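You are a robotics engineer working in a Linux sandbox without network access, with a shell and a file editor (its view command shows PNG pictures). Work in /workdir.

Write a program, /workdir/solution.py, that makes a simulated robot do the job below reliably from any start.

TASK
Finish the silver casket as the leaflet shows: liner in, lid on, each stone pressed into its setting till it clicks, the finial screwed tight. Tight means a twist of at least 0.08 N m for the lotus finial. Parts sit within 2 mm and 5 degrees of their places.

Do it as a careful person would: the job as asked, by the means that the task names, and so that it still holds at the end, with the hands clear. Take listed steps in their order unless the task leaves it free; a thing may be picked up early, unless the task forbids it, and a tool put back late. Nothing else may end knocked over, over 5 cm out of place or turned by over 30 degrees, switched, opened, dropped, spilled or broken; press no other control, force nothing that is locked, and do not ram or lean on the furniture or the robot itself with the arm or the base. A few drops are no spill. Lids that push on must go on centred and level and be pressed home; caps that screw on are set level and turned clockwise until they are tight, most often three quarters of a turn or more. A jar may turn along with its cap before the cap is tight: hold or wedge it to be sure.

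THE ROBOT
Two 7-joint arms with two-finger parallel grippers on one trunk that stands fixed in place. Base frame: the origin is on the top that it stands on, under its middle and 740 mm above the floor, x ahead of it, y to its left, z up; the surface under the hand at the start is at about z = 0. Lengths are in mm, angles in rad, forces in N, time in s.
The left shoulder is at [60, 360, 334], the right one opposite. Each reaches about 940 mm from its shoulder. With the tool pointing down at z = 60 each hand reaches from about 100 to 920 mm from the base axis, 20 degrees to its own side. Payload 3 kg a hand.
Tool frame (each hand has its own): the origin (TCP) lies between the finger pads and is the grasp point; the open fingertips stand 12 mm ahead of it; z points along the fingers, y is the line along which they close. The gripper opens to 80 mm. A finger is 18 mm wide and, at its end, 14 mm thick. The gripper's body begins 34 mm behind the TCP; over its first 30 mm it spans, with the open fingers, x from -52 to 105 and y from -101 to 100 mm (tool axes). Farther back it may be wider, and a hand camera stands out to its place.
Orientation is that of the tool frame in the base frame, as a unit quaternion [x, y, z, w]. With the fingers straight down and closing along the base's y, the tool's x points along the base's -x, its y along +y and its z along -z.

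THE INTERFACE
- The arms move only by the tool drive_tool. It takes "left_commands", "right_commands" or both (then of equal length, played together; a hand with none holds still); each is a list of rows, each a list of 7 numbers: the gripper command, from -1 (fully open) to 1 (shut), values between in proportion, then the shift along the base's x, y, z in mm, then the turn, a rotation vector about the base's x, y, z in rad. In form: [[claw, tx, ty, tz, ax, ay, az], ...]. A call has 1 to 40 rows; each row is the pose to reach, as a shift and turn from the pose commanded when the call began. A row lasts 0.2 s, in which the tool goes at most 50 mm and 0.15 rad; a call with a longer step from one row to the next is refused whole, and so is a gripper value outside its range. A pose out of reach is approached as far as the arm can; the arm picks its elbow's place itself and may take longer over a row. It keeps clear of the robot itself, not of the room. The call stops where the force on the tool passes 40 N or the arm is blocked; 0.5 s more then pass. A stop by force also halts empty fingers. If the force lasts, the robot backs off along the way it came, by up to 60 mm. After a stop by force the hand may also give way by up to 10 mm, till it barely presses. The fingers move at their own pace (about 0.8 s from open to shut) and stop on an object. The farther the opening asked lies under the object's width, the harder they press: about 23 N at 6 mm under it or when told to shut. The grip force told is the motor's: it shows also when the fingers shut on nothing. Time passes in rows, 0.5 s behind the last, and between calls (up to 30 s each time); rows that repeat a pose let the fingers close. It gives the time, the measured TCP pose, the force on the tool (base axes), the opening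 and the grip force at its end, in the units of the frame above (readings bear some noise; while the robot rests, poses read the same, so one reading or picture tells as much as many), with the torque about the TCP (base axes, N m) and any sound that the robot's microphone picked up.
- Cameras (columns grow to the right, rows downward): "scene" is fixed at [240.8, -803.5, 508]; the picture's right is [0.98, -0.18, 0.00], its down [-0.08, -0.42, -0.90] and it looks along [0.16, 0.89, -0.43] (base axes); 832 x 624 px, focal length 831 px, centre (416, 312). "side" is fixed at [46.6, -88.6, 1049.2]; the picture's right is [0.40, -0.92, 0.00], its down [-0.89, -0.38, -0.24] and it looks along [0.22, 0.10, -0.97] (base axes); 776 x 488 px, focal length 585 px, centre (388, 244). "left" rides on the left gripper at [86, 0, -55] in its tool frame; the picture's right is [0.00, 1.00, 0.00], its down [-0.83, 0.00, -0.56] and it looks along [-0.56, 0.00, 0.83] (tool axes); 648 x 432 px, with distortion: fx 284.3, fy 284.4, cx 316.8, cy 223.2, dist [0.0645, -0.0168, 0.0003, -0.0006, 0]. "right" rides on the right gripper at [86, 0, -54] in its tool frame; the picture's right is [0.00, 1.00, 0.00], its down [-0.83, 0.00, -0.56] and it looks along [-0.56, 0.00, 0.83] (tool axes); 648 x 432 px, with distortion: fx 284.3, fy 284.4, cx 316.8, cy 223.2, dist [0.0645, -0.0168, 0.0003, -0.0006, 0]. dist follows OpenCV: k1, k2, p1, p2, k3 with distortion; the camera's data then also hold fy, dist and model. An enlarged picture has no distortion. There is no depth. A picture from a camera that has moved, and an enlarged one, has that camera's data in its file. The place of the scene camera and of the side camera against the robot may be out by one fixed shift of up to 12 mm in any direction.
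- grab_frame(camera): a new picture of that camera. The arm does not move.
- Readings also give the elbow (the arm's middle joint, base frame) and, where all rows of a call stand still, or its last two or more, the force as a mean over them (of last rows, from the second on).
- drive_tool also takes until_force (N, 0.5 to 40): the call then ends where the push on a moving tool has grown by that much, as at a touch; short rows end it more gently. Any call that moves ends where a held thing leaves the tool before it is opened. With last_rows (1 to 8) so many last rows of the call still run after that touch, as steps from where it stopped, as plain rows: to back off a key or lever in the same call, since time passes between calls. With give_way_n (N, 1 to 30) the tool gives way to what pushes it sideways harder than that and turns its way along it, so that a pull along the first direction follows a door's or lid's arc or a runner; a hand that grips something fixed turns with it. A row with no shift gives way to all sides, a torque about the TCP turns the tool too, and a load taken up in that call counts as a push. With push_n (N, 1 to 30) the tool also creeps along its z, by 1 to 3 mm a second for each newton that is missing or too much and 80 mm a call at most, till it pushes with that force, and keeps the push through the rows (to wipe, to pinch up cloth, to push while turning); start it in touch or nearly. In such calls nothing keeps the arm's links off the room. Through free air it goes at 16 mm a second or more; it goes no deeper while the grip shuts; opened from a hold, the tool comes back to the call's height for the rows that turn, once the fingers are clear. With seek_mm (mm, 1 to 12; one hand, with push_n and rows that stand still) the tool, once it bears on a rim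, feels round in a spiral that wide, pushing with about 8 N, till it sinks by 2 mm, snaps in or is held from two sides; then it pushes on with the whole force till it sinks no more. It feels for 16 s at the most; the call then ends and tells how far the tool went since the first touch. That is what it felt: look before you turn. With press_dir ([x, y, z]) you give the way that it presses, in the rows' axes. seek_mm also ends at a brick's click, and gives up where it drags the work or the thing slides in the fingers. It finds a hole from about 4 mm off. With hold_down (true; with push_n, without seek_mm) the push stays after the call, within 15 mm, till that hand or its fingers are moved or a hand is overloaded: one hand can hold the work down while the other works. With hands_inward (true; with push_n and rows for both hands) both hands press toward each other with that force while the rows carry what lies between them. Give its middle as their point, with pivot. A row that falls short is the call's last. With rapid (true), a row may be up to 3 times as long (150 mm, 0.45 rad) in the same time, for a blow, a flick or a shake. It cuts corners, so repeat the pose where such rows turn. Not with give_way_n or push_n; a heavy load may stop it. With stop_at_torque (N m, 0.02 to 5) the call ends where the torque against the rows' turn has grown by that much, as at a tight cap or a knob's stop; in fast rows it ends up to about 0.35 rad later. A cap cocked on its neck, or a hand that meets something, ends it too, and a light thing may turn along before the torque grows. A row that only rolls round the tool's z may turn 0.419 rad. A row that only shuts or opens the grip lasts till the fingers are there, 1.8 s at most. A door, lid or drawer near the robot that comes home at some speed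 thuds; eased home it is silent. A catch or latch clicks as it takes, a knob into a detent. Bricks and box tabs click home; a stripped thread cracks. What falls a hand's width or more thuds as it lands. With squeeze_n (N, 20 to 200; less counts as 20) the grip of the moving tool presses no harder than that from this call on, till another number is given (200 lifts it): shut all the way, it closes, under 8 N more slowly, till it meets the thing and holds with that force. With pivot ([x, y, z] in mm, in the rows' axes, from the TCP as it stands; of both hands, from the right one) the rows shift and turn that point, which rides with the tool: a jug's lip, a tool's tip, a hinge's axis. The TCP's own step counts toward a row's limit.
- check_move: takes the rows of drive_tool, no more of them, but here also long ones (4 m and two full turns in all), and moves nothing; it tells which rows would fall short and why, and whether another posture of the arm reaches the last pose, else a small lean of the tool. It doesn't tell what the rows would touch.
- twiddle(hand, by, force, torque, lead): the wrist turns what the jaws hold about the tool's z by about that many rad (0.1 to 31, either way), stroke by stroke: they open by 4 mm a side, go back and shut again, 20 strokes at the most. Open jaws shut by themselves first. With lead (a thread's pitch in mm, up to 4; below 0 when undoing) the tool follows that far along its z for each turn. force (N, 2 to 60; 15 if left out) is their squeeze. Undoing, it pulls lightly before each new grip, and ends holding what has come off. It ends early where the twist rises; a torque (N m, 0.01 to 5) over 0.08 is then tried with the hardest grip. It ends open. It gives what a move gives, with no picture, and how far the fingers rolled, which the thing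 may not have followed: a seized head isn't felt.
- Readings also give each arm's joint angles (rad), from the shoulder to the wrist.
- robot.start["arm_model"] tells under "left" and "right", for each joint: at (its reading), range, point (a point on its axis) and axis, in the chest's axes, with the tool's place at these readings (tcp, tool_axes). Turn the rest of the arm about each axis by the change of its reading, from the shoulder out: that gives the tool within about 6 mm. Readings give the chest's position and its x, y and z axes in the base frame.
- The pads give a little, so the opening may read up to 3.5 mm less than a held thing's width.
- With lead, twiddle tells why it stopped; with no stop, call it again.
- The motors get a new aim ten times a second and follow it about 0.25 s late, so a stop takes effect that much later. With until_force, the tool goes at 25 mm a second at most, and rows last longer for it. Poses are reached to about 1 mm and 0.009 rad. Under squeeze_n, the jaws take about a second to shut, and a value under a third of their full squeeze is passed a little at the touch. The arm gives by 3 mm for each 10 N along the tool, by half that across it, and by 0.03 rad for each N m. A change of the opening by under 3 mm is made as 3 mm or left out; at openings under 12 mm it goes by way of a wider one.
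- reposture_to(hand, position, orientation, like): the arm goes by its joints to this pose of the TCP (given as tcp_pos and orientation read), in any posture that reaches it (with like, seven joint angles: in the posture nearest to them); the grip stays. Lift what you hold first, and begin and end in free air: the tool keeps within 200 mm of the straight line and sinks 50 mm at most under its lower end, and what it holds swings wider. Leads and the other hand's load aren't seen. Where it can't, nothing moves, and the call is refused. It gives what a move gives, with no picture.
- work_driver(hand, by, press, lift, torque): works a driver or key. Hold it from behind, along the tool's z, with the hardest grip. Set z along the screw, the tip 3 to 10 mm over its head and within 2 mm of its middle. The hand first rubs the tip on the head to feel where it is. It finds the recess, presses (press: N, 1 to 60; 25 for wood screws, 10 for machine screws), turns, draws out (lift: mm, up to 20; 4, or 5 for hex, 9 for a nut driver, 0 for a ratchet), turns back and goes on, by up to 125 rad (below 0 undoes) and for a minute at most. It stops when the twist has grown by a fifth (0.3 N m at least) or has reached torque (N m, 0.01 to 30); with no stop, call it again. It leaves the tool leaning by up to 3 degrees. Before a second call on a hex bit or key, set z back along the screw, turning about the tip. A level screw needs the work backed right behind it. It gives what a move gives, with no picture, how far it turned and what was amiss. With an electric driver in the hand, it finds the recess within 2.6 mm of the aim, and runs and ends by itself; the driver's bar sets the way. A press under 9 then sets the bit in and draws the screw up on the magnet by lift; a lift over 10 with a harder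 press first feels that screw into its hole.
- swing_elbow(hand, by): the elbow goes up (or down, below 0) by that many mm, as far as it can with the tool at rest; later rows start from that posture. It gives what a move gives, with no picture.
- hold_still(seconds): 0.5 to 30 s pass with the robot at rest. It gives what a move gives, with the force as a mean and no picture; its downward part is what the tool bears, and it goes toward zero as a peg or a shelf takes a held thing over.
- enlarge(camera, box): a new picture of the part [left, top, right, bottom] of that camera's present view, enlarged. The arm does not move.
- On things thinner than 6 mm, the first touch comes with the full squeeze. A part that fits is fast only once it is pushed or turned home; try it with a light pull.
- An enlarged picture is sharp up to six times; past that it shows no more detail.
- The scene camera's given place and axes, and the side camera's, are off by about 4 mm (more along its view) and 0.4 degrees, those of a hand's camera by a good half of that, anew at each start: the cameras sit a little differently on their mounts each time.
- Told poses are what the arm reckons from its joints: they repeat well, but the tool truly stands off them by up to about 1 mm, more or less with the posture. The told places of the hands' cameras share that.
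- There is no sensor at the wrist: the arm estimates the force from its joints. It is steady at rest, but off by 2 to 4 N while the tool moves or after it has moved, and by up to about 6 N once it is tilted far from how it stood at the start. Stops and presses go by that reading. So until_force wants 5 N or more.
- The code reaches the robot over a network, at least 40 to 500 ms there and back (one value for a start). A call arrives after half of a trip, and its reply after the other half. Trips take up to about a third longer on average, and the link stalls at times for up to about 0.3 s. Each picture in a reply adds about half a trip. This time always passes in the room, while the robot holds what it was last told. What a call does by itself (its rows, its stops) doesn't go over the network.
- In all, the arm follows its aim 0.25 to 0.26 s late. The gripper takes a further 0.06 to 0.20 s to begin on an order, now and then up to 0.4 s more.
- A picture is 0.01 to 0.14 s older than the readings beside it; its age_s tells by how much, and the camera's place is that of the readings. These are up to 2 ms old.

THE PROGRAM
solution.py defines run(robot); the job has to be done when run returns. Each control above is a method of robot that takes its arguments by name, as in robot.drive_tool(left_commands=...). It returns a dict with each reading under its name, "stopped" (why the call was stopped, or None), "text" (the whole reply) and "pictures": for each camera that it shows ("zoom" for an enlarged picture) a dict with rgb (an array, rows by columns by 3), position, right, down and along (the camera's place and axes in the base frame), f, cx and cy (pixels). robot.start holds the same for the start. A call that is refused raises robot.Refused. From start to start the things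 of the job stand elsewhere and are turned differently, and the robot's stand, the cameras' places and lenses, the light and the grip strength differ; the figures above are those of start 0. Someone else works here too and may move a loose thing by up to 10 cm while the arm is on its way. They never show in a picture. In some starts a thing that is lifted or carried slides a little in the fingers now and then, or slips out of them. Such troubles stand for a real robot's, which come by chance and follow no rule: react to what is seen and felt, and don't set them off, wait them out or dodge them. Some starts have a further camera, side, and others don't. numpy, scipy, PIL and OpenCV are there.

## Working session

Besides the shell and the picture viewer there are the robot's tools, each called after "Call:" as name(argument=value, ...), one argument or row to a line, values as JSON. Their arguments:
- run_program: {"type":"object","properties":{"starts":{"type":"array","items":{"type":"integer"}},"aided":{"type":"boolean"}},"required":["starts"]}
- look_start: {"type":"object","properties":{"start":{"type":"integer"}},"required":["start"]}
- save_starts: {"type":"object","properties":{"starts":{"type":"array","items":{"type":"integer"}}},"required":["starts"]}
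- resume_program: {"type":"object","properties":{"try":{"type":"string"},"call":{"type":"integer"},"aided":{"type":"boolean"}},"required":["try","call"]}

Start 0 reads:
time_s: 0.0
left_tcp_pos: [625.1, 225.9, 340.0]
left_orientation: [0.0, 1.0, 0.0, 0.0]
left_ft_force: [0.0, 0.0, 0.0]
left_wrist_torque: [0.0, 0.0, 0.0]
left_width: 80.1
left_grasp_force: 0.0
left_joint angles: [0.15, 0.093, 0.086, 1.93, -0.009, 1.117, 0.239]
left_elbow: [169.1, 336.1, 641.0]
right_tcp_pos: [607.8, -254.5, 292.0]
right_orientation: [0.0, 1.0, 0.0, -0.001]
right_ft_force: [0.0, 0.0, 0.0]
right_wrist_torque: [0.0, 0.0, 0.0]
right_width: 80.1
right_grasp_force: 0.1
right_joint angles: [0.099, 0.072, 0.093, 2.087, -0.009, 0.984, 0.197]
right_elbow: [163.1, -342.0, 642.8]
chest position: [-0.0, -0.1, 334.0]
chest axes: [[1.0, -0.0002, 0.0], [0.0002, 1.0, 0.0], [0.0, 0.0, 1.0]]
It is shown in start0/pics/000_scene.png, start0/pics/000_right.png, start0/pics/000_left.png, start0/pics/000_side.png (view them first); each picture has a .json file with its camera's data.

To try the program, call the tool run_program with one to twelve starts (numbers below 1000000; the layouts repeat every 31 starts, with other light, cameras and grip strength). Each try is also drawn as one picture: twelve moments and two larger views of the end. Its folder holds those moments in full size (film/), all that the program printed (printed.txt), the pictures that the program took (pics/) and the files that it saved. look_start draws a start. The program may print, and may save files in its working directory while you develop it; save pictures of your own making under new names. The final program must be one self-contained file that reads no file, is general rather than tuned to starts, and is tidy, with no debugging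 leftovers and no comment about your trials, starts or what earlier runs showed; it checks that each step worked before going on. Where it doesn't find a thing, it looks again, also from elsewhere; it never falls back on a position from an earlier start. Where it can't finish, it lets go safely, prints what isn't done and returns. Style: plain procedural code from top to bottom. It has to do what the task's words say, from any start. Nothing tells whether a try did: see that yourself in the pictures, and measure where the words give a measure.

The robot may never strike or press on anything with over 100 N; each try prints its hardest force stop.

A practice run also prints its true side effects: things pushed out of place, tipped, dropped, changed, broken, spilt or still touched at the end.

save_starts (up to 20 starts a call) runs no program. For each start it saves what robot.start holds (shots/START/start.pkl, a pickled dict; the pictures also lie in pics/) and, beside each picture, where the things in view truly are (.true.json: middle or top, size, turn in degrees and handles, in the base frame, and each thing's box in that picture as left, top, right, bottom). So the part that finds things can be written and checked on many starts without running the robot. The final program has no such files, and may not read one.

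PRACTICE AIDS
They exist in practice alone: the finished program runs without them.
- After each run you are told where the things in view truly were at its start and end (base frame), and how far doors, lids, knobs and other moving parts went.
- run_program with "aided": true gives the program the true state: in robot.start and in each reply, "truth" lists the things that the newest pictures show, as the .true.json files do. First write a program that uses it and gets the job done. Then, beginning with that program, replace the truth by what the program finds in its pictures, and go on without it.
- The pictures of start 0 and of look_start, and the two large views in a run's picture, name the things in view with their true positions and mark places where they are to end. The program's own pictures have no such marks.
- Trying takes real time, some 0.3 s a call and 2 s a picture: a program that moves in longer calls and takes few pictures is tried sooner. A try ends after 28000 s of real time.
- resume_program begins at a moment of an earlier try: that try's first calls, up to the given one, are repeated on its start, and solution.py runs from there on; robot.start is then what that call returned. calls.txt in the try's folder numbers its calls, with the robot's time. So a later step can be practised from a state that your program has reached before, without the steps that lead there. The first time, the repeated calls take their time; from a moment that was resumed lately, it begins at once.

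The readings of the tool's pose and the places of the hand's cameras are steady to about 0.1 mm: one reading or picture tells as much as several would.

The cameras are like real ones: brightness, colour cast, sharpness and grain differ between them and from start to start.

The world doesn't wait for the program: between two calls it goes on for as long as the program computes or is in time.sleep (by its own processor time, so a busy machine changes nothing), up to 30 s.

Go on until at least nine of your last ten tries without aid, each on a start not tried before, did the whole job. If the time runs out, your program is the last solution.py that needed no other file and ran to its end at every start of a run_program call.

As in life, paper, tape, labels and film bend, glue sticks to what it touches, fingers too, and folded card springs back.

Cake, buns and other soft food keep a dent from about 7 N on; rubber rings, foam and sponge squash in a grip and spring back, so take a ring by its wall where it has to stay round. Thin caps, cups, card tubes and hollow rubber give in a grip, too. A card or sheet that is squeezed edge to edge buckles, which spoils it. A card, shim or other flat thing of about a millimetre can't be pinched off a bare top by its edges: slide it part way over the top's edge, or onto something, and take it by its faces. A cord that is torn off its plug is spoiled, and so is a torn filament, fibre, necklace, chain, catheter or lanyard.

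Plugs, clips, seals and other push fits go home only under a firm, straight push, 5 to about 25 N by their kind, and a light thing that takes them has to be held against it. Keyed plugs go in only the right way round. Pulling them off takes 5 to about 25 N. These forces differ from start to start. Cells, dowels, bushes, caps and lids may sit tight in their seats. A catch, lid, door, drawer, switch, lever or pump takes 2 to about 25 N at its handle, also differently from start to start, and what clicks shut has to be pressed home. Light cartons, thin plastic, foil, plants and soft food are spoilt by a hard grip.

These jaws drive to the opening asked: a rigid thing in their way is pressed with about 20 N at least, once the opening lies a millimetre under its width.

```bash
cd /workdir; ls -laR . | head -50; for f in start0/pics/*.json; do echo $f; cat $f; echo; done; nproc; free -g; python3 -c "import cv2, scipy, numpy, sys; print(cv2.__version__, scipy.__version__, numpy.__version__, sys.version)"
```

```text
.:
total 16
drwxr-xr-x  4 agent agent 4096 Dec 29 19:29 .
drwxr-xr-x 22 root  root  4096 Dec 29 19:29 ..
drwxr-xr-x  2 agent agent 4096 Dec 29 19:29 pics
drwxr-xr-x  3 agent agent 4096 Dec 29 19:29 start0

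./pics:
total 8
drwxr-xr-x 2 agent agent 4096 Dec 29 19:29 .
drwxr-xr-x 4 agent agent 4096 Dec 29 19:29 ..

./start0:
total 12
drwxr-xr-x 3 agent agent 4096 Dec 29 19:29 .
drwxr-xr-x 4 agent agent 4096 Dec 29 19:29 ..
drwxr-xr-x 2 agent agent 4096 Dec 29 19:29 pics

./start0/pics:
total 2024
drwxr-xr-x 2 agent agent   4096 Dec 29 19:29 .
drwxr-xr-x 3 agent agent   4096 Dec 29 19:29 ..
-rw-r--r-- 1 agent agent    269 Jan  1  1970 000_left.json
-rw-r--r-- 1 agent agent 311816 Jan  1  1970 000_left.png
-rw-r--r-- 1 agent agent    269 Jan  1  1970 000_right.json
-rw-r--r-- 1 agent agent 338496 Jan  1  1970 000_right.png
-rw-r--r-- 1 agent agent    194 Jan  1  1970 000_scene.json
-rw-r--r-- 1 agent agent 886058 Jan  1  1970 000_scene.png
-rw-r--r-- 1 agent agent    195 Jan  1  1970 000_side.json
-rw-r--r-- 1 agent agent 501480 Jan  1  1970 000_side.png
start0/pics/000_left.json
{"position": [539.6, 225.2, 395.1], "right": [0.0014, 1.0, 0.0013], "down": [0.827, -0.0019, 0.5622], "along": [0.5622, 0.0002, -0.827], "f": 284.3, "cx": 316.8, "cy": 223.2, "fy": 284.4, "dist": [0.0645, -0.0168, 0.0003, -0.0006, 0], "model": "radial", "age_s": 0.041}
start0/pics/000_right.json
{"position": [522.3, -253.6, 346.2], "right": [0.002, 1.0, 0.001], "down": [0.8279, -0.0022, 0.561], "along": [0.561, -0.0002, -0.8279], "f": 284.3, "cx": 316.8, "cy": 223.2, "fy": 284.4, "dist": [0.0645, -0.0168, 0.0003, -0.0006, 0], "model": "radial", "age_s": 0.021}
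start0/pics/000_scene.json
{"position": [240.8, -803.5, 508.0], "right": [0.9834, -0.1817, 0.0], "down": [-0.0784, -0.4245, -0.902], "along": [0.1639, 0.887, -0.4317], "f": 831.0, "cx": 416.0, "cy": 312.0, "age_s": 0.107}
start0/pics/000_side.json
{"position": [46.6, -88.6, 1049.2], "right": [0.3959, -0.9183, 0.0], "down": [-0.8905, -0.3839, -0.2442], "along": [0.2242, 0.0967, -0.9697], "f": 584.8, "cx": 388.0, "cy": 244.0, "age_s": 0.082}
2
               total        used        free      shared  buff/cache   available
Mem:               3           0           3           0           0           3
Swap:              0           0           0
4.12.0 1.16.1 2.3.5 3.13.15 (main, Aug  5 2026, 12:25:43) [GCC 15.3.0]
```

View /workdir/start0/pics/000_scene.png

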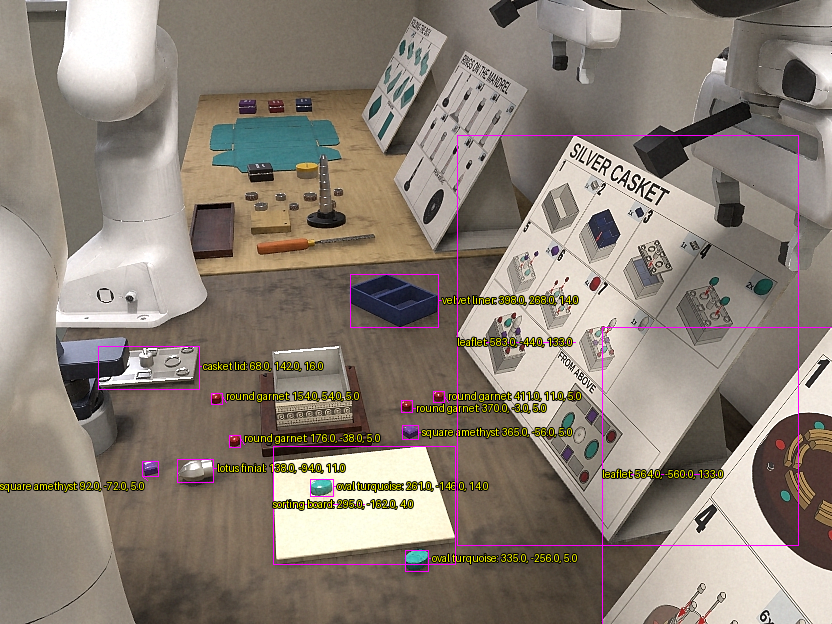

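View /workdir/start0/pics/000_right.png

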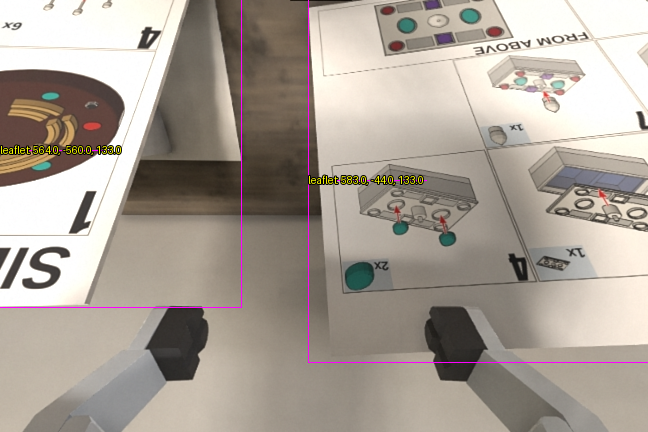

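View /workdir/start0/pics/000_left.png

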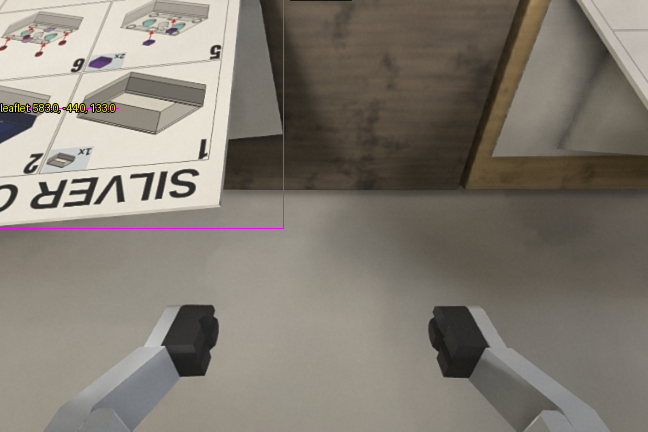

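View /workdir/start0/pics/000_side.png

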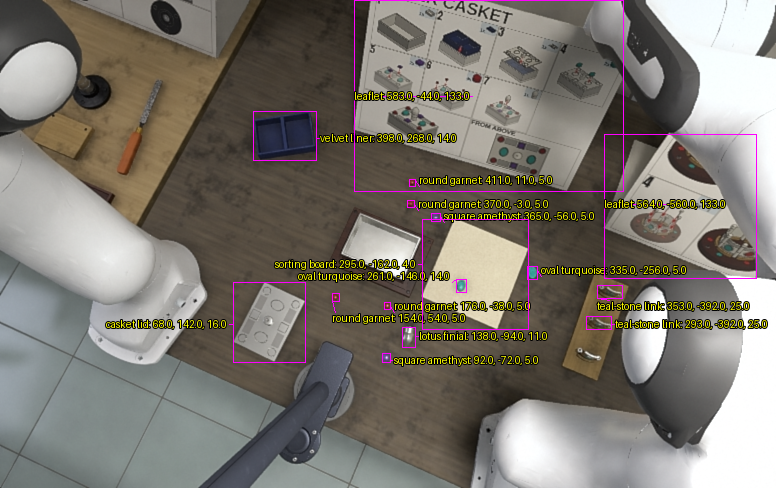

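Call:
save_starts(
  starts=[0,1,2,3,4,5,6,7,8,9,10,11,12,13,14,15],
)

```text
shots/0: start.pkl, pics/000_scene.true.json, pics/000_right.true.json, pics/000_left.true.json, pics/000_side.true.json
shots/1: start.pkl, pics/000_scene.true.json, pics/000_right.true.json, pics/000_left.true.json, pics/000_side.true.json
shots/2: start.pkl, pics/000_scene.true.json, pics/000_right.true.json, pics/000_left.true.json, pics/000_side.true.json
shots/3: start.pkl, pics/000_scene.true.json, pics/000_right.true.json, pics/000_left.true.json, pics/000_side.true.json
shots/4: start.pkl, pics/000_scene.true.json, pics/000_right.true.json, pics/000_left.true.json, pics/000_side.true.json
shots/5: start.pkl, pics/000_scene.true.json, pics/000_right.true.json, pics/000_left.true.json, pics/000_side.true.json
shots/6: start.pkl, pics/000_scene.true.json, pics/000_right.true.json, pics/000_left.true.json, pics/000_side.true.json
shots/7: start.pkl, pics/000_scene.true.json, pics/000_right.true.json, pics/000_left.true.json, pics/000_side.true.json
shots/8: start.pkl, pics/000_scene.true.json, pics/000_right.true.json, pics/000_left.true.json, pics/000_side.true.json
shots/9: start.pkl, pics/000_scene.true.json, pics/000_right.true.json, pics/000_left.true.json, pics/000_side.true.json
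shots/10: start.pkl, pics/000_scene.true.json, pics/000_right.true.json, pics/000_left.true.json, pics/000_side.true.json
shots/11: start.pkl, pics/000_scene.true.json, pics/000_right.true.json, pics/000_left.true.json, pics/000_side.true.json
shots/12: start.pkl, pics/000_scene.true.json, pics/000_right.true.json, pics/000_left.true.json, pics/000_side.true.json
shots/13: start.pkl, pics/000_scene.true.json, pics/000_right.true.json, pics/000_left.true.json, pics/000_side.true.json
shots/14: start.pkl, pics/000_scene.true.json, pics/000_right.true.json, pics/000_left.true.json, pics/000_side.true.json
shots/15: start.pkl, pics/000_scene.true.json, pics/000_right.true.json, pics/000_left.true.json, pics/000_side.true.json
```

Call:
save_starts(
  starts=[16,17,18,19,20,21,22,23,24,25,26,27,28,29,30],
)

```text
shots/16: start.pkl, pics/000_scene.true.json, pics/000_right.true.json, pics/000_left.true.json, pics/000_side.true.json
shots/17: start.pkl, pics/000_scene.true.json, pics/000_right.true.json, pics/000_left.true.json, pics/000_side.true.json
shots/18: start.pkl, pics/000_scene.true.json, pics/000_right.true.json, pics/000_left.true.json, pics/000_side.true.json
shots/19: start.pkl, pics/000_scene.true.json, pics/000_right.true.json, pics/000_left.true.json, pics/000_side.true.json
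shots/20: start.pkl, pics/000_scene.true.json, pics/000_right.true.json, pics/000_left.true.json, pics/000_side.true.json
shots/21: start.pkl, pics/000_scene.true.json, pics/000_right.true.json, pics/000_left.true.json, pics/000_side.true.json
shots/22: start.pkl, pics/000_scene.true.json, pics/000_right.true.json, pics/000_left.true.json, pics/000_side.true.json
shots/23: start.pkl, pics/000_scene.true.json, pics/000_right.true.json, pics/000_left.true.json, pics/000_side.true.json
shots/24: start.pkl, pics/000_scene.true.json, pics/000_right.true.json, pics/000_left.true.json, pics/000_side.true.json
shots/25: start.pkl, pics/000_scene.true.json, pics/000_right.true.json, pics/000_left.true.json, pics/000_side.true.json
shots/26: start.pkl, pics/000_scene.true.json, pics/000_right.true.json, pics/000_left.true.json, pics/000_side.true.json
shots/27: start.pkl, pics/000_scene.true.json, pics/000_right.true.json, pics/000_left.true.json, pics/000_side.true.json
shots/28: start.pkl, pics/000_scene.true.json, pics/000_right.true.json, pics/000_left.true.json, pics/000_side.true.json
shots/29: start.pkl, pics/000_scene.true.json, pics/000_right.true.json, pics/000_left.true.json, pics/000_side.true.json
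shots/30: start.pkl, pics/000_scene.true.json, pics/000_right.true.json, pics/000_left.true.json, pics/000_side.true.json
```

```bash
cd /workdir; ls shots/0 shots/0/pics; cat shots/0/pics/000_scene.true.json; echo; cat shots/0/pics/000_side.true.json; python3 -c "
import pickle,pprint
d=pickle.load(open('shots/0/start.pkl','rb'))
for k,v in d.items():
    if k=='pictures':
        for c,p in v.items(): print(c,{a:(b if a!='rgb' else b.shape) for a,b in p.items()})
    else: print(k,':',v)
"
```

```text
shots/0:
pics
start.pkl

shots/0/pics:
000_left.json
000_left.png
000_left.true.json
000_right.json
000_right.png
000_right.true.json
000_scene.json
000_scene.png
000_scene.true.json
000_side.json
000_side.png
000_side.true.json
{"time_s": 0.0, "things": [{"name": "velvet liner", "centre": [398.0, 268.0, 14.0], "size": [108.0, 72.0, 28.0], "yaw": -57.0, "tilt": 0, "foot_top_z": [0.0, 28.0], "box": [350, 274, 438, 327]}, {"name": "casket lid", "centre": [68.0, 142.0, 16.0], "size": [118.0, 82.0, 32.0], "yaw": 178.0, "tilt": 0, "foot_top_z": [0.0, 32.0], "box": [98, 346, 199, 389]}, {"name": "oval turquoise", "centre": [261.0, -146.0, 14.0], "size": [16.0, 22.0, 11.0], "yaw": -81.0, "tilt": 0, "foot_top_z": [8.0, 19.0], "box": [310, 479, 333, 496]}, {"name": "oval turquoise", "centre": [335.0, -256.0, 5.0], "size": [16.0, 22.0, 11.0], "yaw": -69.0, "tilt": 176, "foot_top_z": [-1.0, 12.0], "box": [405, 550, 428, 571]}, {"name": "square amethyst", "centre": [92.0, -72.0, 5.0], "size": [13.0, 13.0, 10.0], "yaw": -76.0, "tilt": 0, "foot_top_z": [0.0, 10.0], "box": [142, 461, 158, 476]}, {"name": "square amethyst", "centre": [365.0, -56.0, 5.0], "size": [13.0, 13.0, 10.0], "yaw": -150.0, "tilt": 0, "foot_top_z": [0.0, 10.0], "box": [402, 425, 418, 439]}, {"name": "round garnet",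 "centre": [411.0, 11.0, 5.0], "size": [12.0, 12.0, 10.0], "yaw": 170.0, "tilt": 0, "foot_top_z": [0.0, 10.0], "box": [433, 391, 444, 402]}, {"name": "round garnet", "centre": [370.0, -3.0, 5.0], "size": [12.0, 12.0, 10.0], "yaw": 136.0, "tilt": 0, "foot_top_z": [0.0, 10.0], "box": [401, 400, 412, 412]}, {"name": "round garnet", "centre": [154.0, 54.0, 5.0], "size": [12.0, 12.0, 10.0], "yaw": 59.0, "tilt": 0, "foot_top_z": [0.0, 10.0], "box": [211, 393, 222, 404]}, {"name": "round garnet", "centre": [176.0, -38.0, 5.0], "size": [12.0, 12.0, 10.0], "yaw": 106.0, "tilt": 0, "foot_top_z": [0.0, 10.0], "box": [229, 435, 240, 447]}, {"name": "lotus finial", "centre": [138.0, -94.0, 11.0], "size": [21.0, 21.0, 34.0], "yaw": 11.0, "tilt": 90, "foot_top_z": [0.0, 21.0], "box": [177, 459, 213, 482]}, {"name": "leaflet", "centre": [583.0, -44.0, 133.0], "size": [420.0, 193.0, 265.0], "yaw": -84.0, "tilt": 0, "foot_top_z": [0.0, 265.0], "box": [457, 135, 798, 545]}, {"name": "leaflet", "centre": [564.0, -560.0, 133.0], "size": [420.0, 193.0, 265.0], "yaw": -90.0, "tilt": 0, "foot_top_z": [0.0, 265.0], "box": [602, 327, 832, 624]}, {"name": "teal-stone link", "centre": [353.0, -392.0, 25.0], "size": [40.0, 10.0, 34.0], "yaw": -90.0, "tilt": 0, "foot_top_z": [8.0, 42.0]}, {"name": "sorting board", "centre": [295.0, -162.0, 4.0], "size": [145.0, 160.0, 8.0], "yaw": -90.0, "tilt": 0, "foot_top_z": [0.0, 8.0], "box": [273, 446, 455, 564]}, {"name": "teal-stone link", "centre": [293.0, -392.0, 25.0], "size": [40.0, 10.0, 34.0], "yaw": -90.0, "tilt": 0, "foot_top_z": [8.0, 42.0]}]}
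{"time_s": 0.0, "things": [{"name": "velvet liner", "centre": [398.0, 268.0, 14.0], "size": [108.0, 72.0, 28.0], "yaw": -57.0, "tilt": 0, "foot_top_z": [0.0, 28.0], "box": [253, 111, 316, 160]}, {"name": "casket lid", "centre": [68.0, 142.0, 16.0], "size": [118.0, 82.0, 32.0], "yaw": 178.0, "tilt": 0, "foot_top_z": [0.0, 32.0], "box": [233, 282, 305, 362]}, {"name": "oval turquoise", "centre": [261.0, -146.0, 14.0], "size": [16.0, 22.0, 11.0], "yaw": -81.0, "tilt": 0, "foot_top_z": [8.0, 19.0], "box": [456, 279, 466, 292]}, {"name": "oval turquoise", "centre": [335.0, -256.0, 5.0], "size": [16.0, 22.0, 11.0], "yaw": -69.0, "tilt": 176, "foot_top_z": [-1.0, 12.0], "box": [527, 266, 537, 279]}, {"name": "square amethyst", "centre": [92.0, -72.0, 5.0], "size": [13.0, 13.0, 10.0], "yaw": -76.0, "tilt": 0, "foot_top_z": [0.0, 10.0], "box": [382, 353, 390, 362]}, {"name": "square amethyst", "centre": [365.0, -56.0, 5.0], "size": [13.0, 13.0, 10.0], "yaw": -150.0, "tilt": 0, "foot_top_z": [0.0, 10.0], "box": [431, 213, 440, 221]}, {"name": "round garnet", "centre": [411.0, 11.0, 5.0], "size": [12.0, 12.0, 10.0], "yaw": 170.0, "tilt": 0, "foot_top_z": [0.0, 10.0], "box": [409, 179, 415, 186]}, {"name": "round garnet", "centre": [370.0, -3.0, 5.0], "size": [12.0, 12.0, 10.0], "yaw": 136.0, "tilt": 0, "foot_top_z": [0.0, 10.0], "box": [407, 200, 414, 207]}, {"name": "round garnet", "centre": [154.0, 54.0, 5.0], "size": [12.0, 12.0, 10.0], "yaw": 59.0, "tilt": 0, "foot_top_z": [0.0, 10.0], "box": [332, 293, 339, 301]}, {"name": "round garnet", "centre": [176.0, -38.0, 5.0], "size": [12.0, 12.0, 10.0], "yaw": 106.0, "tilt": 0, "foot_top_z": [0.0, 10.0], "box": [384, 302, 390, 309]}, {"name": "lotus finial", "centre": [138.0, -94.0, 11.0], "size": [21.0, 21.0, 34.0], "yaw": 11.0, "tilt":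 90, "foot_top_z": [0.0, 21.0], "box": [402, 327, 415, 347]}, {"name": "leaflet", "centre": [583.0, -44.0, 133.0], "size": [420.0, 193.0, 265.0], "yaw": -84.0, "tilt": 0, "foot_top_z": [0.0, 265.0], "box": [354, 0, 623, 191]}, {"name": "leaflet", "centre": [564.0, -560.0, 133.0], "size": [420.0, 193.0, 265.0], "yaw": -90.0, "tilt": 0, "foot_top_z": [0.0, 265.0], "box": [604, 134, 756, 278]}, {"name": "teal-stone link", "centre": [353.0, -392.0, 25.0], "size": [40.0, 10.0, 34.0], "yaw": -90.0, "tilt": 0, "foot_top_z": [8.0, 42.0], "box": [597, 285, 622, 298]}, {"name": "sorting board", "centre": [295.0, -162.0, 4.0], "size": [145.0, 160.0, 8.0], "yaw": -90.0, "tilt": 0, "foot_top_z": [0.0, 8.0], "box": [422, 219, 528, 329]}, {"name": "teal-stone link", "centre": [293.0, -392.0, 25.0], "size": [40.0, 10.0, 34.0], "yaw": -90.0, "tilt": 0, "foot_top_z": [8.0, 42.0], "box": [586, 316, 611, 329]}]}stopped : None
text : time_s: 0.0
left_tcp_pos: [625.1, 225.9, 340.0]
left_orientation: [0.0, 1.0, 0.0, 0.0]
left_ft_force: [0.0, 0.0, 0.0]
left_wrist_torque: [0.0, 0.0, 0.0]
left_width: 80.1
left_grasp_force: 0.0
left_joint angles: [0.15, 0.093, 0.086, 1.93, -0.009, 1.117, 0.239]
left_elbow: [169.1, 336.1, 641.0]
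right_tcp_pos: [607.8, -254.5, 292.0]
right_orientation: [0.0, 1.0, 0.0, -0.001]
right_ft_force: [0.0, 0.0, 0.0]
right_wrist_torque: [0.0, 0.0, 0.0]
right_width: 80.1
right_grasp_force: 0.1
right_joint angles: [0.099, 0.072, 0.093, 2.087, -0.009, 0.984, 0.197]
right_elbow: [163.1, -342.0, 642.8]
chest position: [-0.0, -0.1, 334.0]
chest axes: [[1.0, -0.0002, 0.0], [0.0002, 1.0, 0.0], [0.0, 0.0, 1.0]]
time_s : 0.0
left_tcp_pos : [625.1, 225.9, 340.0]
left_orientation : [0.0, 1.0, 0.0, 0.0]
left_ft_force : [0.0, 0.0, 0.0]
left_wrist_torque : [0.0, 0.0, 0.0]
left_width : 80.1
left_grasp_force : 0.0
left_joint angles : [0.15, 0.093, 0.086, 1.93, -0.009, 1.117, 0.239]
left_elbow : [169.1, 336.1, 641.0]
right_tcp_pos : [607.8, -254.5, 292.0]
right_orientation : [0.0, 1.0, 0.0, -0.001]
right_ft_force : [0.0, 0.0, 0.0]
right_wrist_torque : [0.0, 0.0, 0.0]
right_width : 80.1
right_grasp_force : 0.1
right_joint angles : [0.099, 0.072, 0.093, 2.087, -0.009, 0.984, 0.197]
right_elbow : [163.1, -342.0, 642.8]
chest position : [-0.0, -0.1, 334.0]
chest axes : [[1.0, -0.0002, 0.0], [0.0002, 1.0, 0.0], [0.0, 0.0, 1.0]]
scene {'position': array([ 240.8, -803.5,  508. ]), 'right': array([ 0.9834, -0.1817,  0.    ]), 'down': array([-0.0784, -0.4245, -0.902 ]), 'along': array([ 0.1639,  0.887 , -0.4317]), 'f': 831.0, 'cx': 416.0, 'cy': 312.0, 'age_s': 0.107, 'rgb': (624, 832, 3)}
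right {'position': array([ 522.3, -253.6,  346.2]), 'right': array([0.002, 1.   , 0.001]), 'down': array([ 0.8279, -0.0022,  0.561 ]), 'along': array([ 5.610e-01, -2.000e-04, -8.279e-01]), 'f': 284.3, 'cx': 316.8, 'cy': 223.2, 'fy': 284.4, 'dist': array([ 0.0645, -0.0168,  0.0003, -0.0006,  0.    ]), 'model': 'radial', 'age_s': 0.021, 'rgb': (432, 648, 3)}
left {'position': array([539.6, 225.2, 395.1]), 'right': array([0.0014, 1.    , 0.0013]), 'down': array([ 0.827 , -0.0019,  0.5622]), 'along': array([ 5.622e-01,  2.000e-04, -8.270e-01]), 'f': 284.3, 'cx': 316.8, 'cy': 223.2, 'fy': 284.4, 'dist': array([ 0.0645, -0.0168,  0.0003, -0.0006,  0.    ]), 'model': 'radial', 'age_s': 0.041, 'rgb': (432, 648, 3)}
side {'position': array([  46.6,  -88.6, 1049.2]), 'right': array([ 0.3959, -0.9183,  0.    ]), 'down': array([-0.8905, -0.3839, -0.2442]), 'along': array([ 0.2242,  0.0967, -0.9697]), 'f': 584.8, 'cx': 388.0, 'cy': 244.0, 'age_s': 0.082, 'rgb': (488, 776, 3)}
arm_model : {'left': {'at': [0.15045, 0.0932, 0.085, 1.93086, -0.00873, 1.11771, 0.23859], 'range': [[-2.86234, 2.86234], [-1.72788, 1.72788], [-2.86234, 2.86234], [0.10472, 3.03687], [-2.86234, 2.86234], [-0.57596, 3.12414], [-3.64774, 2.07694]], 'point': [[60.0, 360.0, 0.0], [60.0, 360.0, 0.0], [89.1, 355.6, 314.7], [168.9, 336.4, 307.0], [539.7, 246.8, 213.1], [539.7, 246.8, 213.1], [625.2, 226.0, 106.2]], 'axis': [[0.0, 0.0, -1.0], [0.15, 0.9887, 0.0], [-0.092, 0.014, -0.9957], [0.233, 0.9724, -0.0079], [-0.8736, 0.2129, 0.4376], [0.2367, 0.9716, 0.0], [0.0, 0.0001, 1.0]], 'slides': [False, False, False, False, False, False, False], 'tcp': [625.2, 226.0, 6.2], 'tool_axes': [[-1.0, 0.0003, 0.0], [0.0003, 1.0, -0.0001], [0.0, -0.0001, -1.0]]}, 'right': {'at': [0.09931, 0.07103, 0.09303, 2.08811, -0.00838, 0.98402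, 0.19722], 'range': [[-2.86234, 2.86234], [-1.72788, 1.72788], [-2.86234, 2.86234], [0.10472, 3.03687], [-2.86234, 2.86234], [-0.57596, 3.12414], [-3.64774, 2.07694]], 'point': [[60.0, -360.0, 0.0], [60.0, -360.0, 0.0], [82.3, -357.8, 315.2], [163.1, -342.0, 309.4], [521.5, -271.4, 165.0], [521.5, -271.4, 165.0], [607.7, -254.2, 57.9]], 'axis': [[0.0, 0.0, 1.0], [-0.0991, 0.9951, 0.0], [0.0707, 0.007, 0.9975], [-0.1909, 0.9816, 0.0066], [0.816, 0.1624, -0.5548], [-0.1954, 0.9807, -0.0003], [-0.0011, -0.0006, -1.0]], 'slides': [False, False, False, False, False, False, False], 'tcp': [607.5, -254.3, -42.1], 'tool_axes': [[-1.0, 0.0006, 0.0011], [0.0006, 1.0, -0.0006], [-0.0011, -0.0006, -1.0]]}}
```

```bash
cd /workdir; cat > tools_list.py <<'E'
import json,pickle,glob
for s in range(31):
    d=pickle.load(open(f'shots/{s}/start.pkl','rb'))
    print('== start',s, list(d['pictures']), 'L',d['left_tcp_pos'],'R',d['right_tcp_pos'],'chest',d['chest position'], 'sh',d['arm_model']['left']['point'][0], 'scene',d['pictures']['scene']['position'])
    seen={}
    for f in glob.glob(f'shots/{s}/pics/*.true.json'):
        for t in json.load(open(f))['things']:
            seen[(t['name'],tuple(t['centre']))]=t
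    for k in sorted(seen):
        t=seen[k]
        print('   ',t['name'],[int(v) for v in t['centre']],[int(v) for v in t['size']],'yaw',t['yaw'],'tilt',t['tilt'], {a:b for a,b in t.items() if a not in('name','centre','size','yaw','tilt','foot_top_z','box')} or '')
E
python3 tools_list.py > list.txt; wc list.txt; head -130 list.txt
```

```text
  513  6590 35857 list.txt
== start 0 ['scene', 'right', 'left', 'side'] L [625.1, 225.9, 340.0] R [607.8, -254.5, 292.0] chest [-0.0, -0.1, 334.0] sh [60.0, 360.0, 0.0] scene [ 240.8 -803.5  508. ]
    casket lid [68, 142, 16] [118, 82, 32] yaw 178.0 tilt 0 
    leaflet [564, -560, 133] [420, 193, 265] yaw -90.0 tilt 0 
    leaflet [583, -44, 133] [420, 193, 265] yaw -84.0 tilt 0 
    lotus finial [138, -94, 11] [21, 21, 34] yaw 11.0 tilt 90 
    oval turquoise [261, -146, 14] [16, 22, 11] yaw -81.0 tilt 0 
    oval turquoise [335, -256, 5] [16, 22, 11] yaw -69.0 tilt 176 
    round garnet [154, 54, 5] [12, 12, 10] yaw 59.0 tilt 0 
    round garnet [176, -38, 5] [12, 12, 10] yaw 106.0 tilt 0 
    round garnet [370, -3, 5] [12, 12, 10] yaw 136.0 tilt 0 
    round garnet [411, 11, 5] [12, 12, 10] yaw 170.0 tilt 0 
    sorting board [295, -162, 4] [145, 160, 8] yaw -90.0 tilt 0 
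    square amethyst [92, -72, 5] [13, 13, 10] yaw -76.0 tilt 0 
    square amethyst [365, -56, 5] [13, 13, 10] yaw -150.0 tilt 0 
    teal-stone link [293, -392, 25] [40, 10, 34] yaw -90.0 tilt 0 
    teal-stone link [353, -392, 25] [40, 10, 34] yaw -90.0 tilt 0 
    velvet liner [398, 268, 14] [108, 72, 28] yaw -57.0 tilt 0 
== start 1 ['scene', 'right', 'left', 'side'] L [473.4, 224.4, 320.4] R [492.3, -187.7, 340.1] chest [0.3, -0.2, 334.0] sh [60.0, 360.0, 0.0] scene [605.8 670.1 624.4]
    casket lid [261, 318, 16] [118, 82, 32] yaw 21.0 tilt 0 
    leaflet [587, 121, 133] [420, 193, 265] yaw -86.0 tilt 0 
    lotus finial [122, -83, 11] [21, 21, 34] yaw -52.0 tilt 90 
    oval turquoise [225, 191, 6] [16, 22, 11] yaw 123.0 tilt 0 
    oval turquoise [403, -29, 6] [16, 22, 11] yaw 19.0 tilt 0 
    round garnet [100, -200, 5] [12, 12, 10] yaw -137.0 tilt 0 
    round garnet [145, -34, 5] [12, 12, 10] yaw -135.0 tilt 0 
    round garnet [171, -158, 5] [12, 12, 10] yaw -102.0 tilt 0 
    round garnet [275, 160, 5] [12, 12, 10] yaw -81.0 tilt 0 
    silver casket [263, 60, 32] [116, 80, 40] yaw -90.0 tilt 0 
    sorting board [283, -125, 4] [145, 160, 8] yaw -90.0 tilt 0 
    square amethyst [202, -249, 5] [13, 13, 10] yaw 152.0 tilt 0 
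    square amethyst [360, -12, 5] [13, 13, 10] yaw -127.0 tilt 0 
    teal-stone link [293, -342, 25] [40, 10, 34] yaw -90.0 tilt 0 
    teal-stone link [353, -342, 25] [40, 10, 34] yaw -90.0 tilt 0 
    velvet liner [119, 74, 14] [108, 72, 28] yaw -109.0 tilt 0 
== start 2 ['scene', 'right', 'left', 'side'] L [544.2, 251.9, 301.0] R [659.1, -217.2, 321.7] chest [0.1, -0.1, 334.1] sh [60.0, 360.0, 0.0] scene [ 618.3 -732.9  522.2]
    casket lid [376, 370, 16] [118, 82, 32] yaw -76.0 tilt 0 
    leaflet [564, -510, 133] [420, 193, 265] yaw -90.0 tilt 0 
    leaflet [575, 110, 133] [420, 193, 265] yaw -84.0 tilt 0 
    lotus finial [265, 183, 11] [21, 21, 34] yaw -116.0 tilt 90 
    oval turquoise [86, 75, 6] [16, 22, 11] yaw -163.0 tilt 0 
    oval turquoise [384, 31, 6] [16, 22, 11] yaw 135.0 tilt 0 
    round garnet [86, -189, 5] [12, 12, 10] yaw 106.0 tilt 0 
    round garnet [141, 77, 5] [12, 12, 10] yaw -82.0 tilt 0 
    round garnet [232, -145, 13] [12, 12, 10] yaw 75.0 tilt 0 
    round garnet [412, -27, 5] [12, 12, 10] yaw -154.0 tilt 0 
    silver casket [263, 60, 32] [116, 80, 40] yaw -90.0 tilt 0 
    square amethyst [338, -108, 13] [13, 13, 10] yaw -100.0 tilt 0 
    square amethyst [472, -191, 5] [13, 13, 10] yaw -96.0 tilt 0 
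    teal-stone link [353, -342, 25] [40, 10, 34] yaw -90.0 tilt 0 
    velvet liner [376, 171, 14] [108, 72, 28] yaw 105.0 tilt 0 
== start 3 ['scene', 'right', 'left', 'side'] L [435.6, 351.9, 342.8] R [588.0, -135.0, 270.6] chest [-0.0, -0.0, 334.1] sh [60.0, 360.0, 0.0] scene [ 535.1 -442.8  813.2]
    casket lid [311, 413, 16] [118, 82, 32] yaw 83.0 tilt 0 
    leaflet [514, -460, 133] [420, 193, 265] yaw -90.0 tilt 0 
    leaflet [547, 113, 133] [420, 193, 265] yaw -81.0 tilt 0 
    lotus finial [359, -98, 11] [21, 21, 34] yaw 168.0 tilt 90 
    oval turquoise [250, -210, 6] [16, 22, 11] yaw -156.0 tilt 0 
    oval turquoise [309, 73, 6] [16, 22, 11] yaw -86.0 tilt 0 
    round garnet [14, -153, 5] [12, 12, 10] yaw -42.0 tilt 0 
    round garnet [80, 220, 5] [12, 12, 10] yaw 176.0 tilt 0 
    round garnet [214, -202, 5] [12, 12, 10] yaw 44.0 tilt 0 
    round garnet [384, 22, 5] [12, 12, 10] yaw 119.0 tilt 0 
    sorting board [233, -75, 4] [145, 160, 8] yaw -90.0 tilt 0 
    square amethyst [60, 117, 5] [13, 13, 10] yaw -94.0 tilt 0 
    square amethyst [352, 89, 5] [13, 13, 10] yaw 28.0 tilt 0 
    teal-stone link [303, -292, 25] [40, 10, 34] yaw -90.0 tilt 0 
    velvet liner [270, 268, 14] [108, 72, 28] yaw -26.0 tilt 0 
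== start 4 ['scene', 'right', 'left', 'side'] L [519.8, 262.2, 259.8] R [544.5, -174.6, 255.6] chest [-0.1, -0.0, 334.1] sh [60.0, 360.0, 0.0] scene [ 327.3 -657.   623.6]
    casket lid [361, 348, 16] [118, 82, 32] yaw 116.0 tilt 0 
    leaflet [564, -510, 133] [420, 193, 265] yaw -90.0 tilt 0 
    leaflet [587, 151, 133] [420, 193, 265] yaw -93.0 tilt 0 
    lotus finial [153, 12, 10] [21, 21, 34] yaw 40.0 tilt 90 
    oval turquoise [215, -94, 6] [16, 22, 11] yaw 83.0 tilt 0 
    oval turquoise [334, -130, 14] [16, 22, 11] yaw 129.0 tilt 0 
    round garnet [81, -109, 5] [12, 12, 10] yaw -138.0 tilt 0 
    round garnet [120, 77, 5] [12, 12, 10] yaw 167.0 tilt 0 
    round garnet [125, -152, 5] [12, 12, 10] yaw 48.0 tilt 0 
    round garnet [312, -243, 5] [12, 12, 10] yaw 152.0 tilt 0 
    sorting board [377, -124, 4] [145, 160, 8] yaw -90.0 tilt 0 
    square amethyst [295, 199, 5] [13, 13, 10] yaw 18.0 tilt 0 
    square amethyst [408, 58, 5] [13, 13, 10] yaw 54.0 tilt 0 
    teal-stone link [293, -342, 25] [40, 10, 34] yaw -90.0 tilt 0 
    teal-stone link [353, -342, 25] [40, 10, 34] yaw -90.0 tilt 0 
    velvet liner [161, 211, 14] [108, 72, 28] yaw 25.0 tilt 0 
== start 5 ['scene', 'right', 'left', 'side'] L [539.0, 149.7, 278.9] R [450.6, -265.3, 258.1] chest [-0.0, 0.1, 334.3] sh [60.0, 360.0, 0.0] scene [ 355.9 -773.4  346.6]
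    casket lid [280, 299, 16] [118, 82, 32] yaw 11.0 tilt 0 
    leaflet [514, -560, 133] [420, 193, 265] yaw -90.0 tilt 0 
    leaflet [530, 25, 133] [420, 193, 265] yaw -96.0 tilt 0 
    lotus finial [363, -251, 11] [21, 21, 34] yaw 54.0 tilt 90 
    oval turquoise [219, -175, 14] [16, 22, 11] yaw -10.0 tilt 0 
    oval turquoise [380, 101, 6] [16, 22, 11] yaw 61.0 tilt 0 
    round garnet [115, -148, 5] [12, 12, 10] yaw 129.0 tilt 0 
    round garnet [283, -302, 5] [12, 12, 10] yaw -128.0 tilt 0 
    round garnet [327, -82, 5] [12, 12, 10] yaw -85.0 tilt 0 
    round garnet [372, -83, 5] [12, 12, 10] yaw 178.0 tilt 0 
    sorting board [242, -183, 4] [145, 160, 8] yaw -92.0 tilt 0 
    square amethyst [91, -80, 5] [13, 13, 10] yaw 23.0 tilt 0 
    square amethyst [330, 6, 5] [13, 13, 10] yaw 153.0 tilt 0 
    teal-stone link [243, -392, 25] [40, 10, 34] yaw -90.0 tilt 0 
    teal-stone link [303, -392, 25] [40, 10, 34] yaw -90.0 tilt 0 
    velvet liner [164, 159, 14] [108, 72, 28] yaw 35.0 tilt 0 
== start 6 ['scene', 'right', 'left', 'side'] L [497.9, 480.8, 317.4] R [552.4, -8.2, 321.2] chest [-0.0, 0.1, 334.1] sh [60.0, 360.0, 0.0] scene [-161.8 -362.1  827. ]
    casket lid [405, 389, 16] [118, 82, 32] yaw 0.0 tilt 0 
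    hand file [309, 634, 8] [203, 17, 17] yaw 8.0 tilt 0 
    leaflet [586, 97, 133] [420, 193, 265] yaw -91.0 tilt 0 
    leaflet [594, 780, 133] [420, 193, 265] yaw -90.0 tilt 0 
    lotus finial [443, 71, 11] [21, 21, 34] yaw -113.0 tilt 90 
    oval turquoise [227, 2, 14] [16, 22, 11] yaw 176.0 tilt 0 
    oval turquoise [405, 256, 6] [16, 22, 11] yaw 129.0 tilt 0 
    round garnet [52, 108, 5] [12, 12, 10] yaw -28.0 tilt 0 
    round garnet [145, 72, 5] [12, 12, 10] yaw -179.0 tilt 0 
    round garnet [334, -202, 5] [12, 12, 10] yaw -143.0 tilt 0 
    round garnet [421, -83, 5] [12, 12, 10] yaw 13.0 tilt 0 
    silver casket [263, 110, 32] [116, 80, 40] yaw -90.0 tilt 0 
    sorting board [294, -67, 4] [145, 160, 8] yaw -90.0 tilt 0 
    square amethyst [134, -172, 5] [13, 13, 10] yaw -21.0 tilt 0 
    square amethyst [455, -55, 5] [13, 13, 10] yaw 133.0 tilt 0 
    velvet liner [254, 347, 14] [108, 72, 28] yaw 147.0 tilt 0 
== start 7 ['scene', 'right', 'left', 'side'] L [504.6, 247.5, 291.9] R [582.4, -199.3, 326.3] chest [0.0, -0.0, 334.2] sh [60.0, 360.0, 0.0] scene [ 370.  -608.7  782.4]
    casket lid [267, 350, 16] [118, 82, 32] yaw 95.0 tilt 0 
    leaflet [564, -460, 133] [420, 193, 265] yaw -90.0 tilt 0 
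    leaflet [581, 81, 133] [420, 193, 265] yaw -88.0 tilt 0 
    lotus finial [425, -15, 11] [21, 21, 34] yaw 71.0 tilt 90 
    oval turquoise [285, 224, 6] [16, 22, 11] yaw 64.0 tilt 0 
    oval turquoise [290, -119, 14] [16, 22, 11] yaw 146.0 tilt 0 
    round garnet [178, 19, 5] [12, 12, 10] yaw -62.0 tilt 0 
    round garnet [316, -28, 6] [12, 12, 10] yaw -74.0 tilt 94 
    round garnet [353, 135, 5] [12, 12, 10] yaw 148.0 tilt 0 
    round garnet [405, -223, 5] [12, 12, 10] yaw 59.0 tilt 0 
    silver casket [263, 110, 32] [116, 80, 40] yaw -90.0 tilt 0 
    square amethyst [239, -136, 13] [13, 13, 10] yaw -154.0 tilt 0 
```

```bash
cd /workdir; mkdir -p v; python3 -c "
import pickle,cv2,numpy as np
for g in range(6):
    ims=[]
    for s in range(g*6,min(31,g*6+6)):
        d=pickle.load(open(f'shots/{s}/start.pkl','rb'))
        im=d['pictures']['scene']['rgb'][:,:,::-1].copy()
        cv2.putText(im,str(s),(10,40),0,1.3,(0,255,255),2)
        ims.append(cv2.resize(im,(666,500),interpolation=cv2.INTER_AREA))
    while len(ims)<6: ims.append(ims[0]*0)
    cv2.imwrite(f'v/scenes{g}.png',np.vstack([np.hstack(ims[:3]),np.hstack(ims[3:])]))
"
```

```text
(no output)
```

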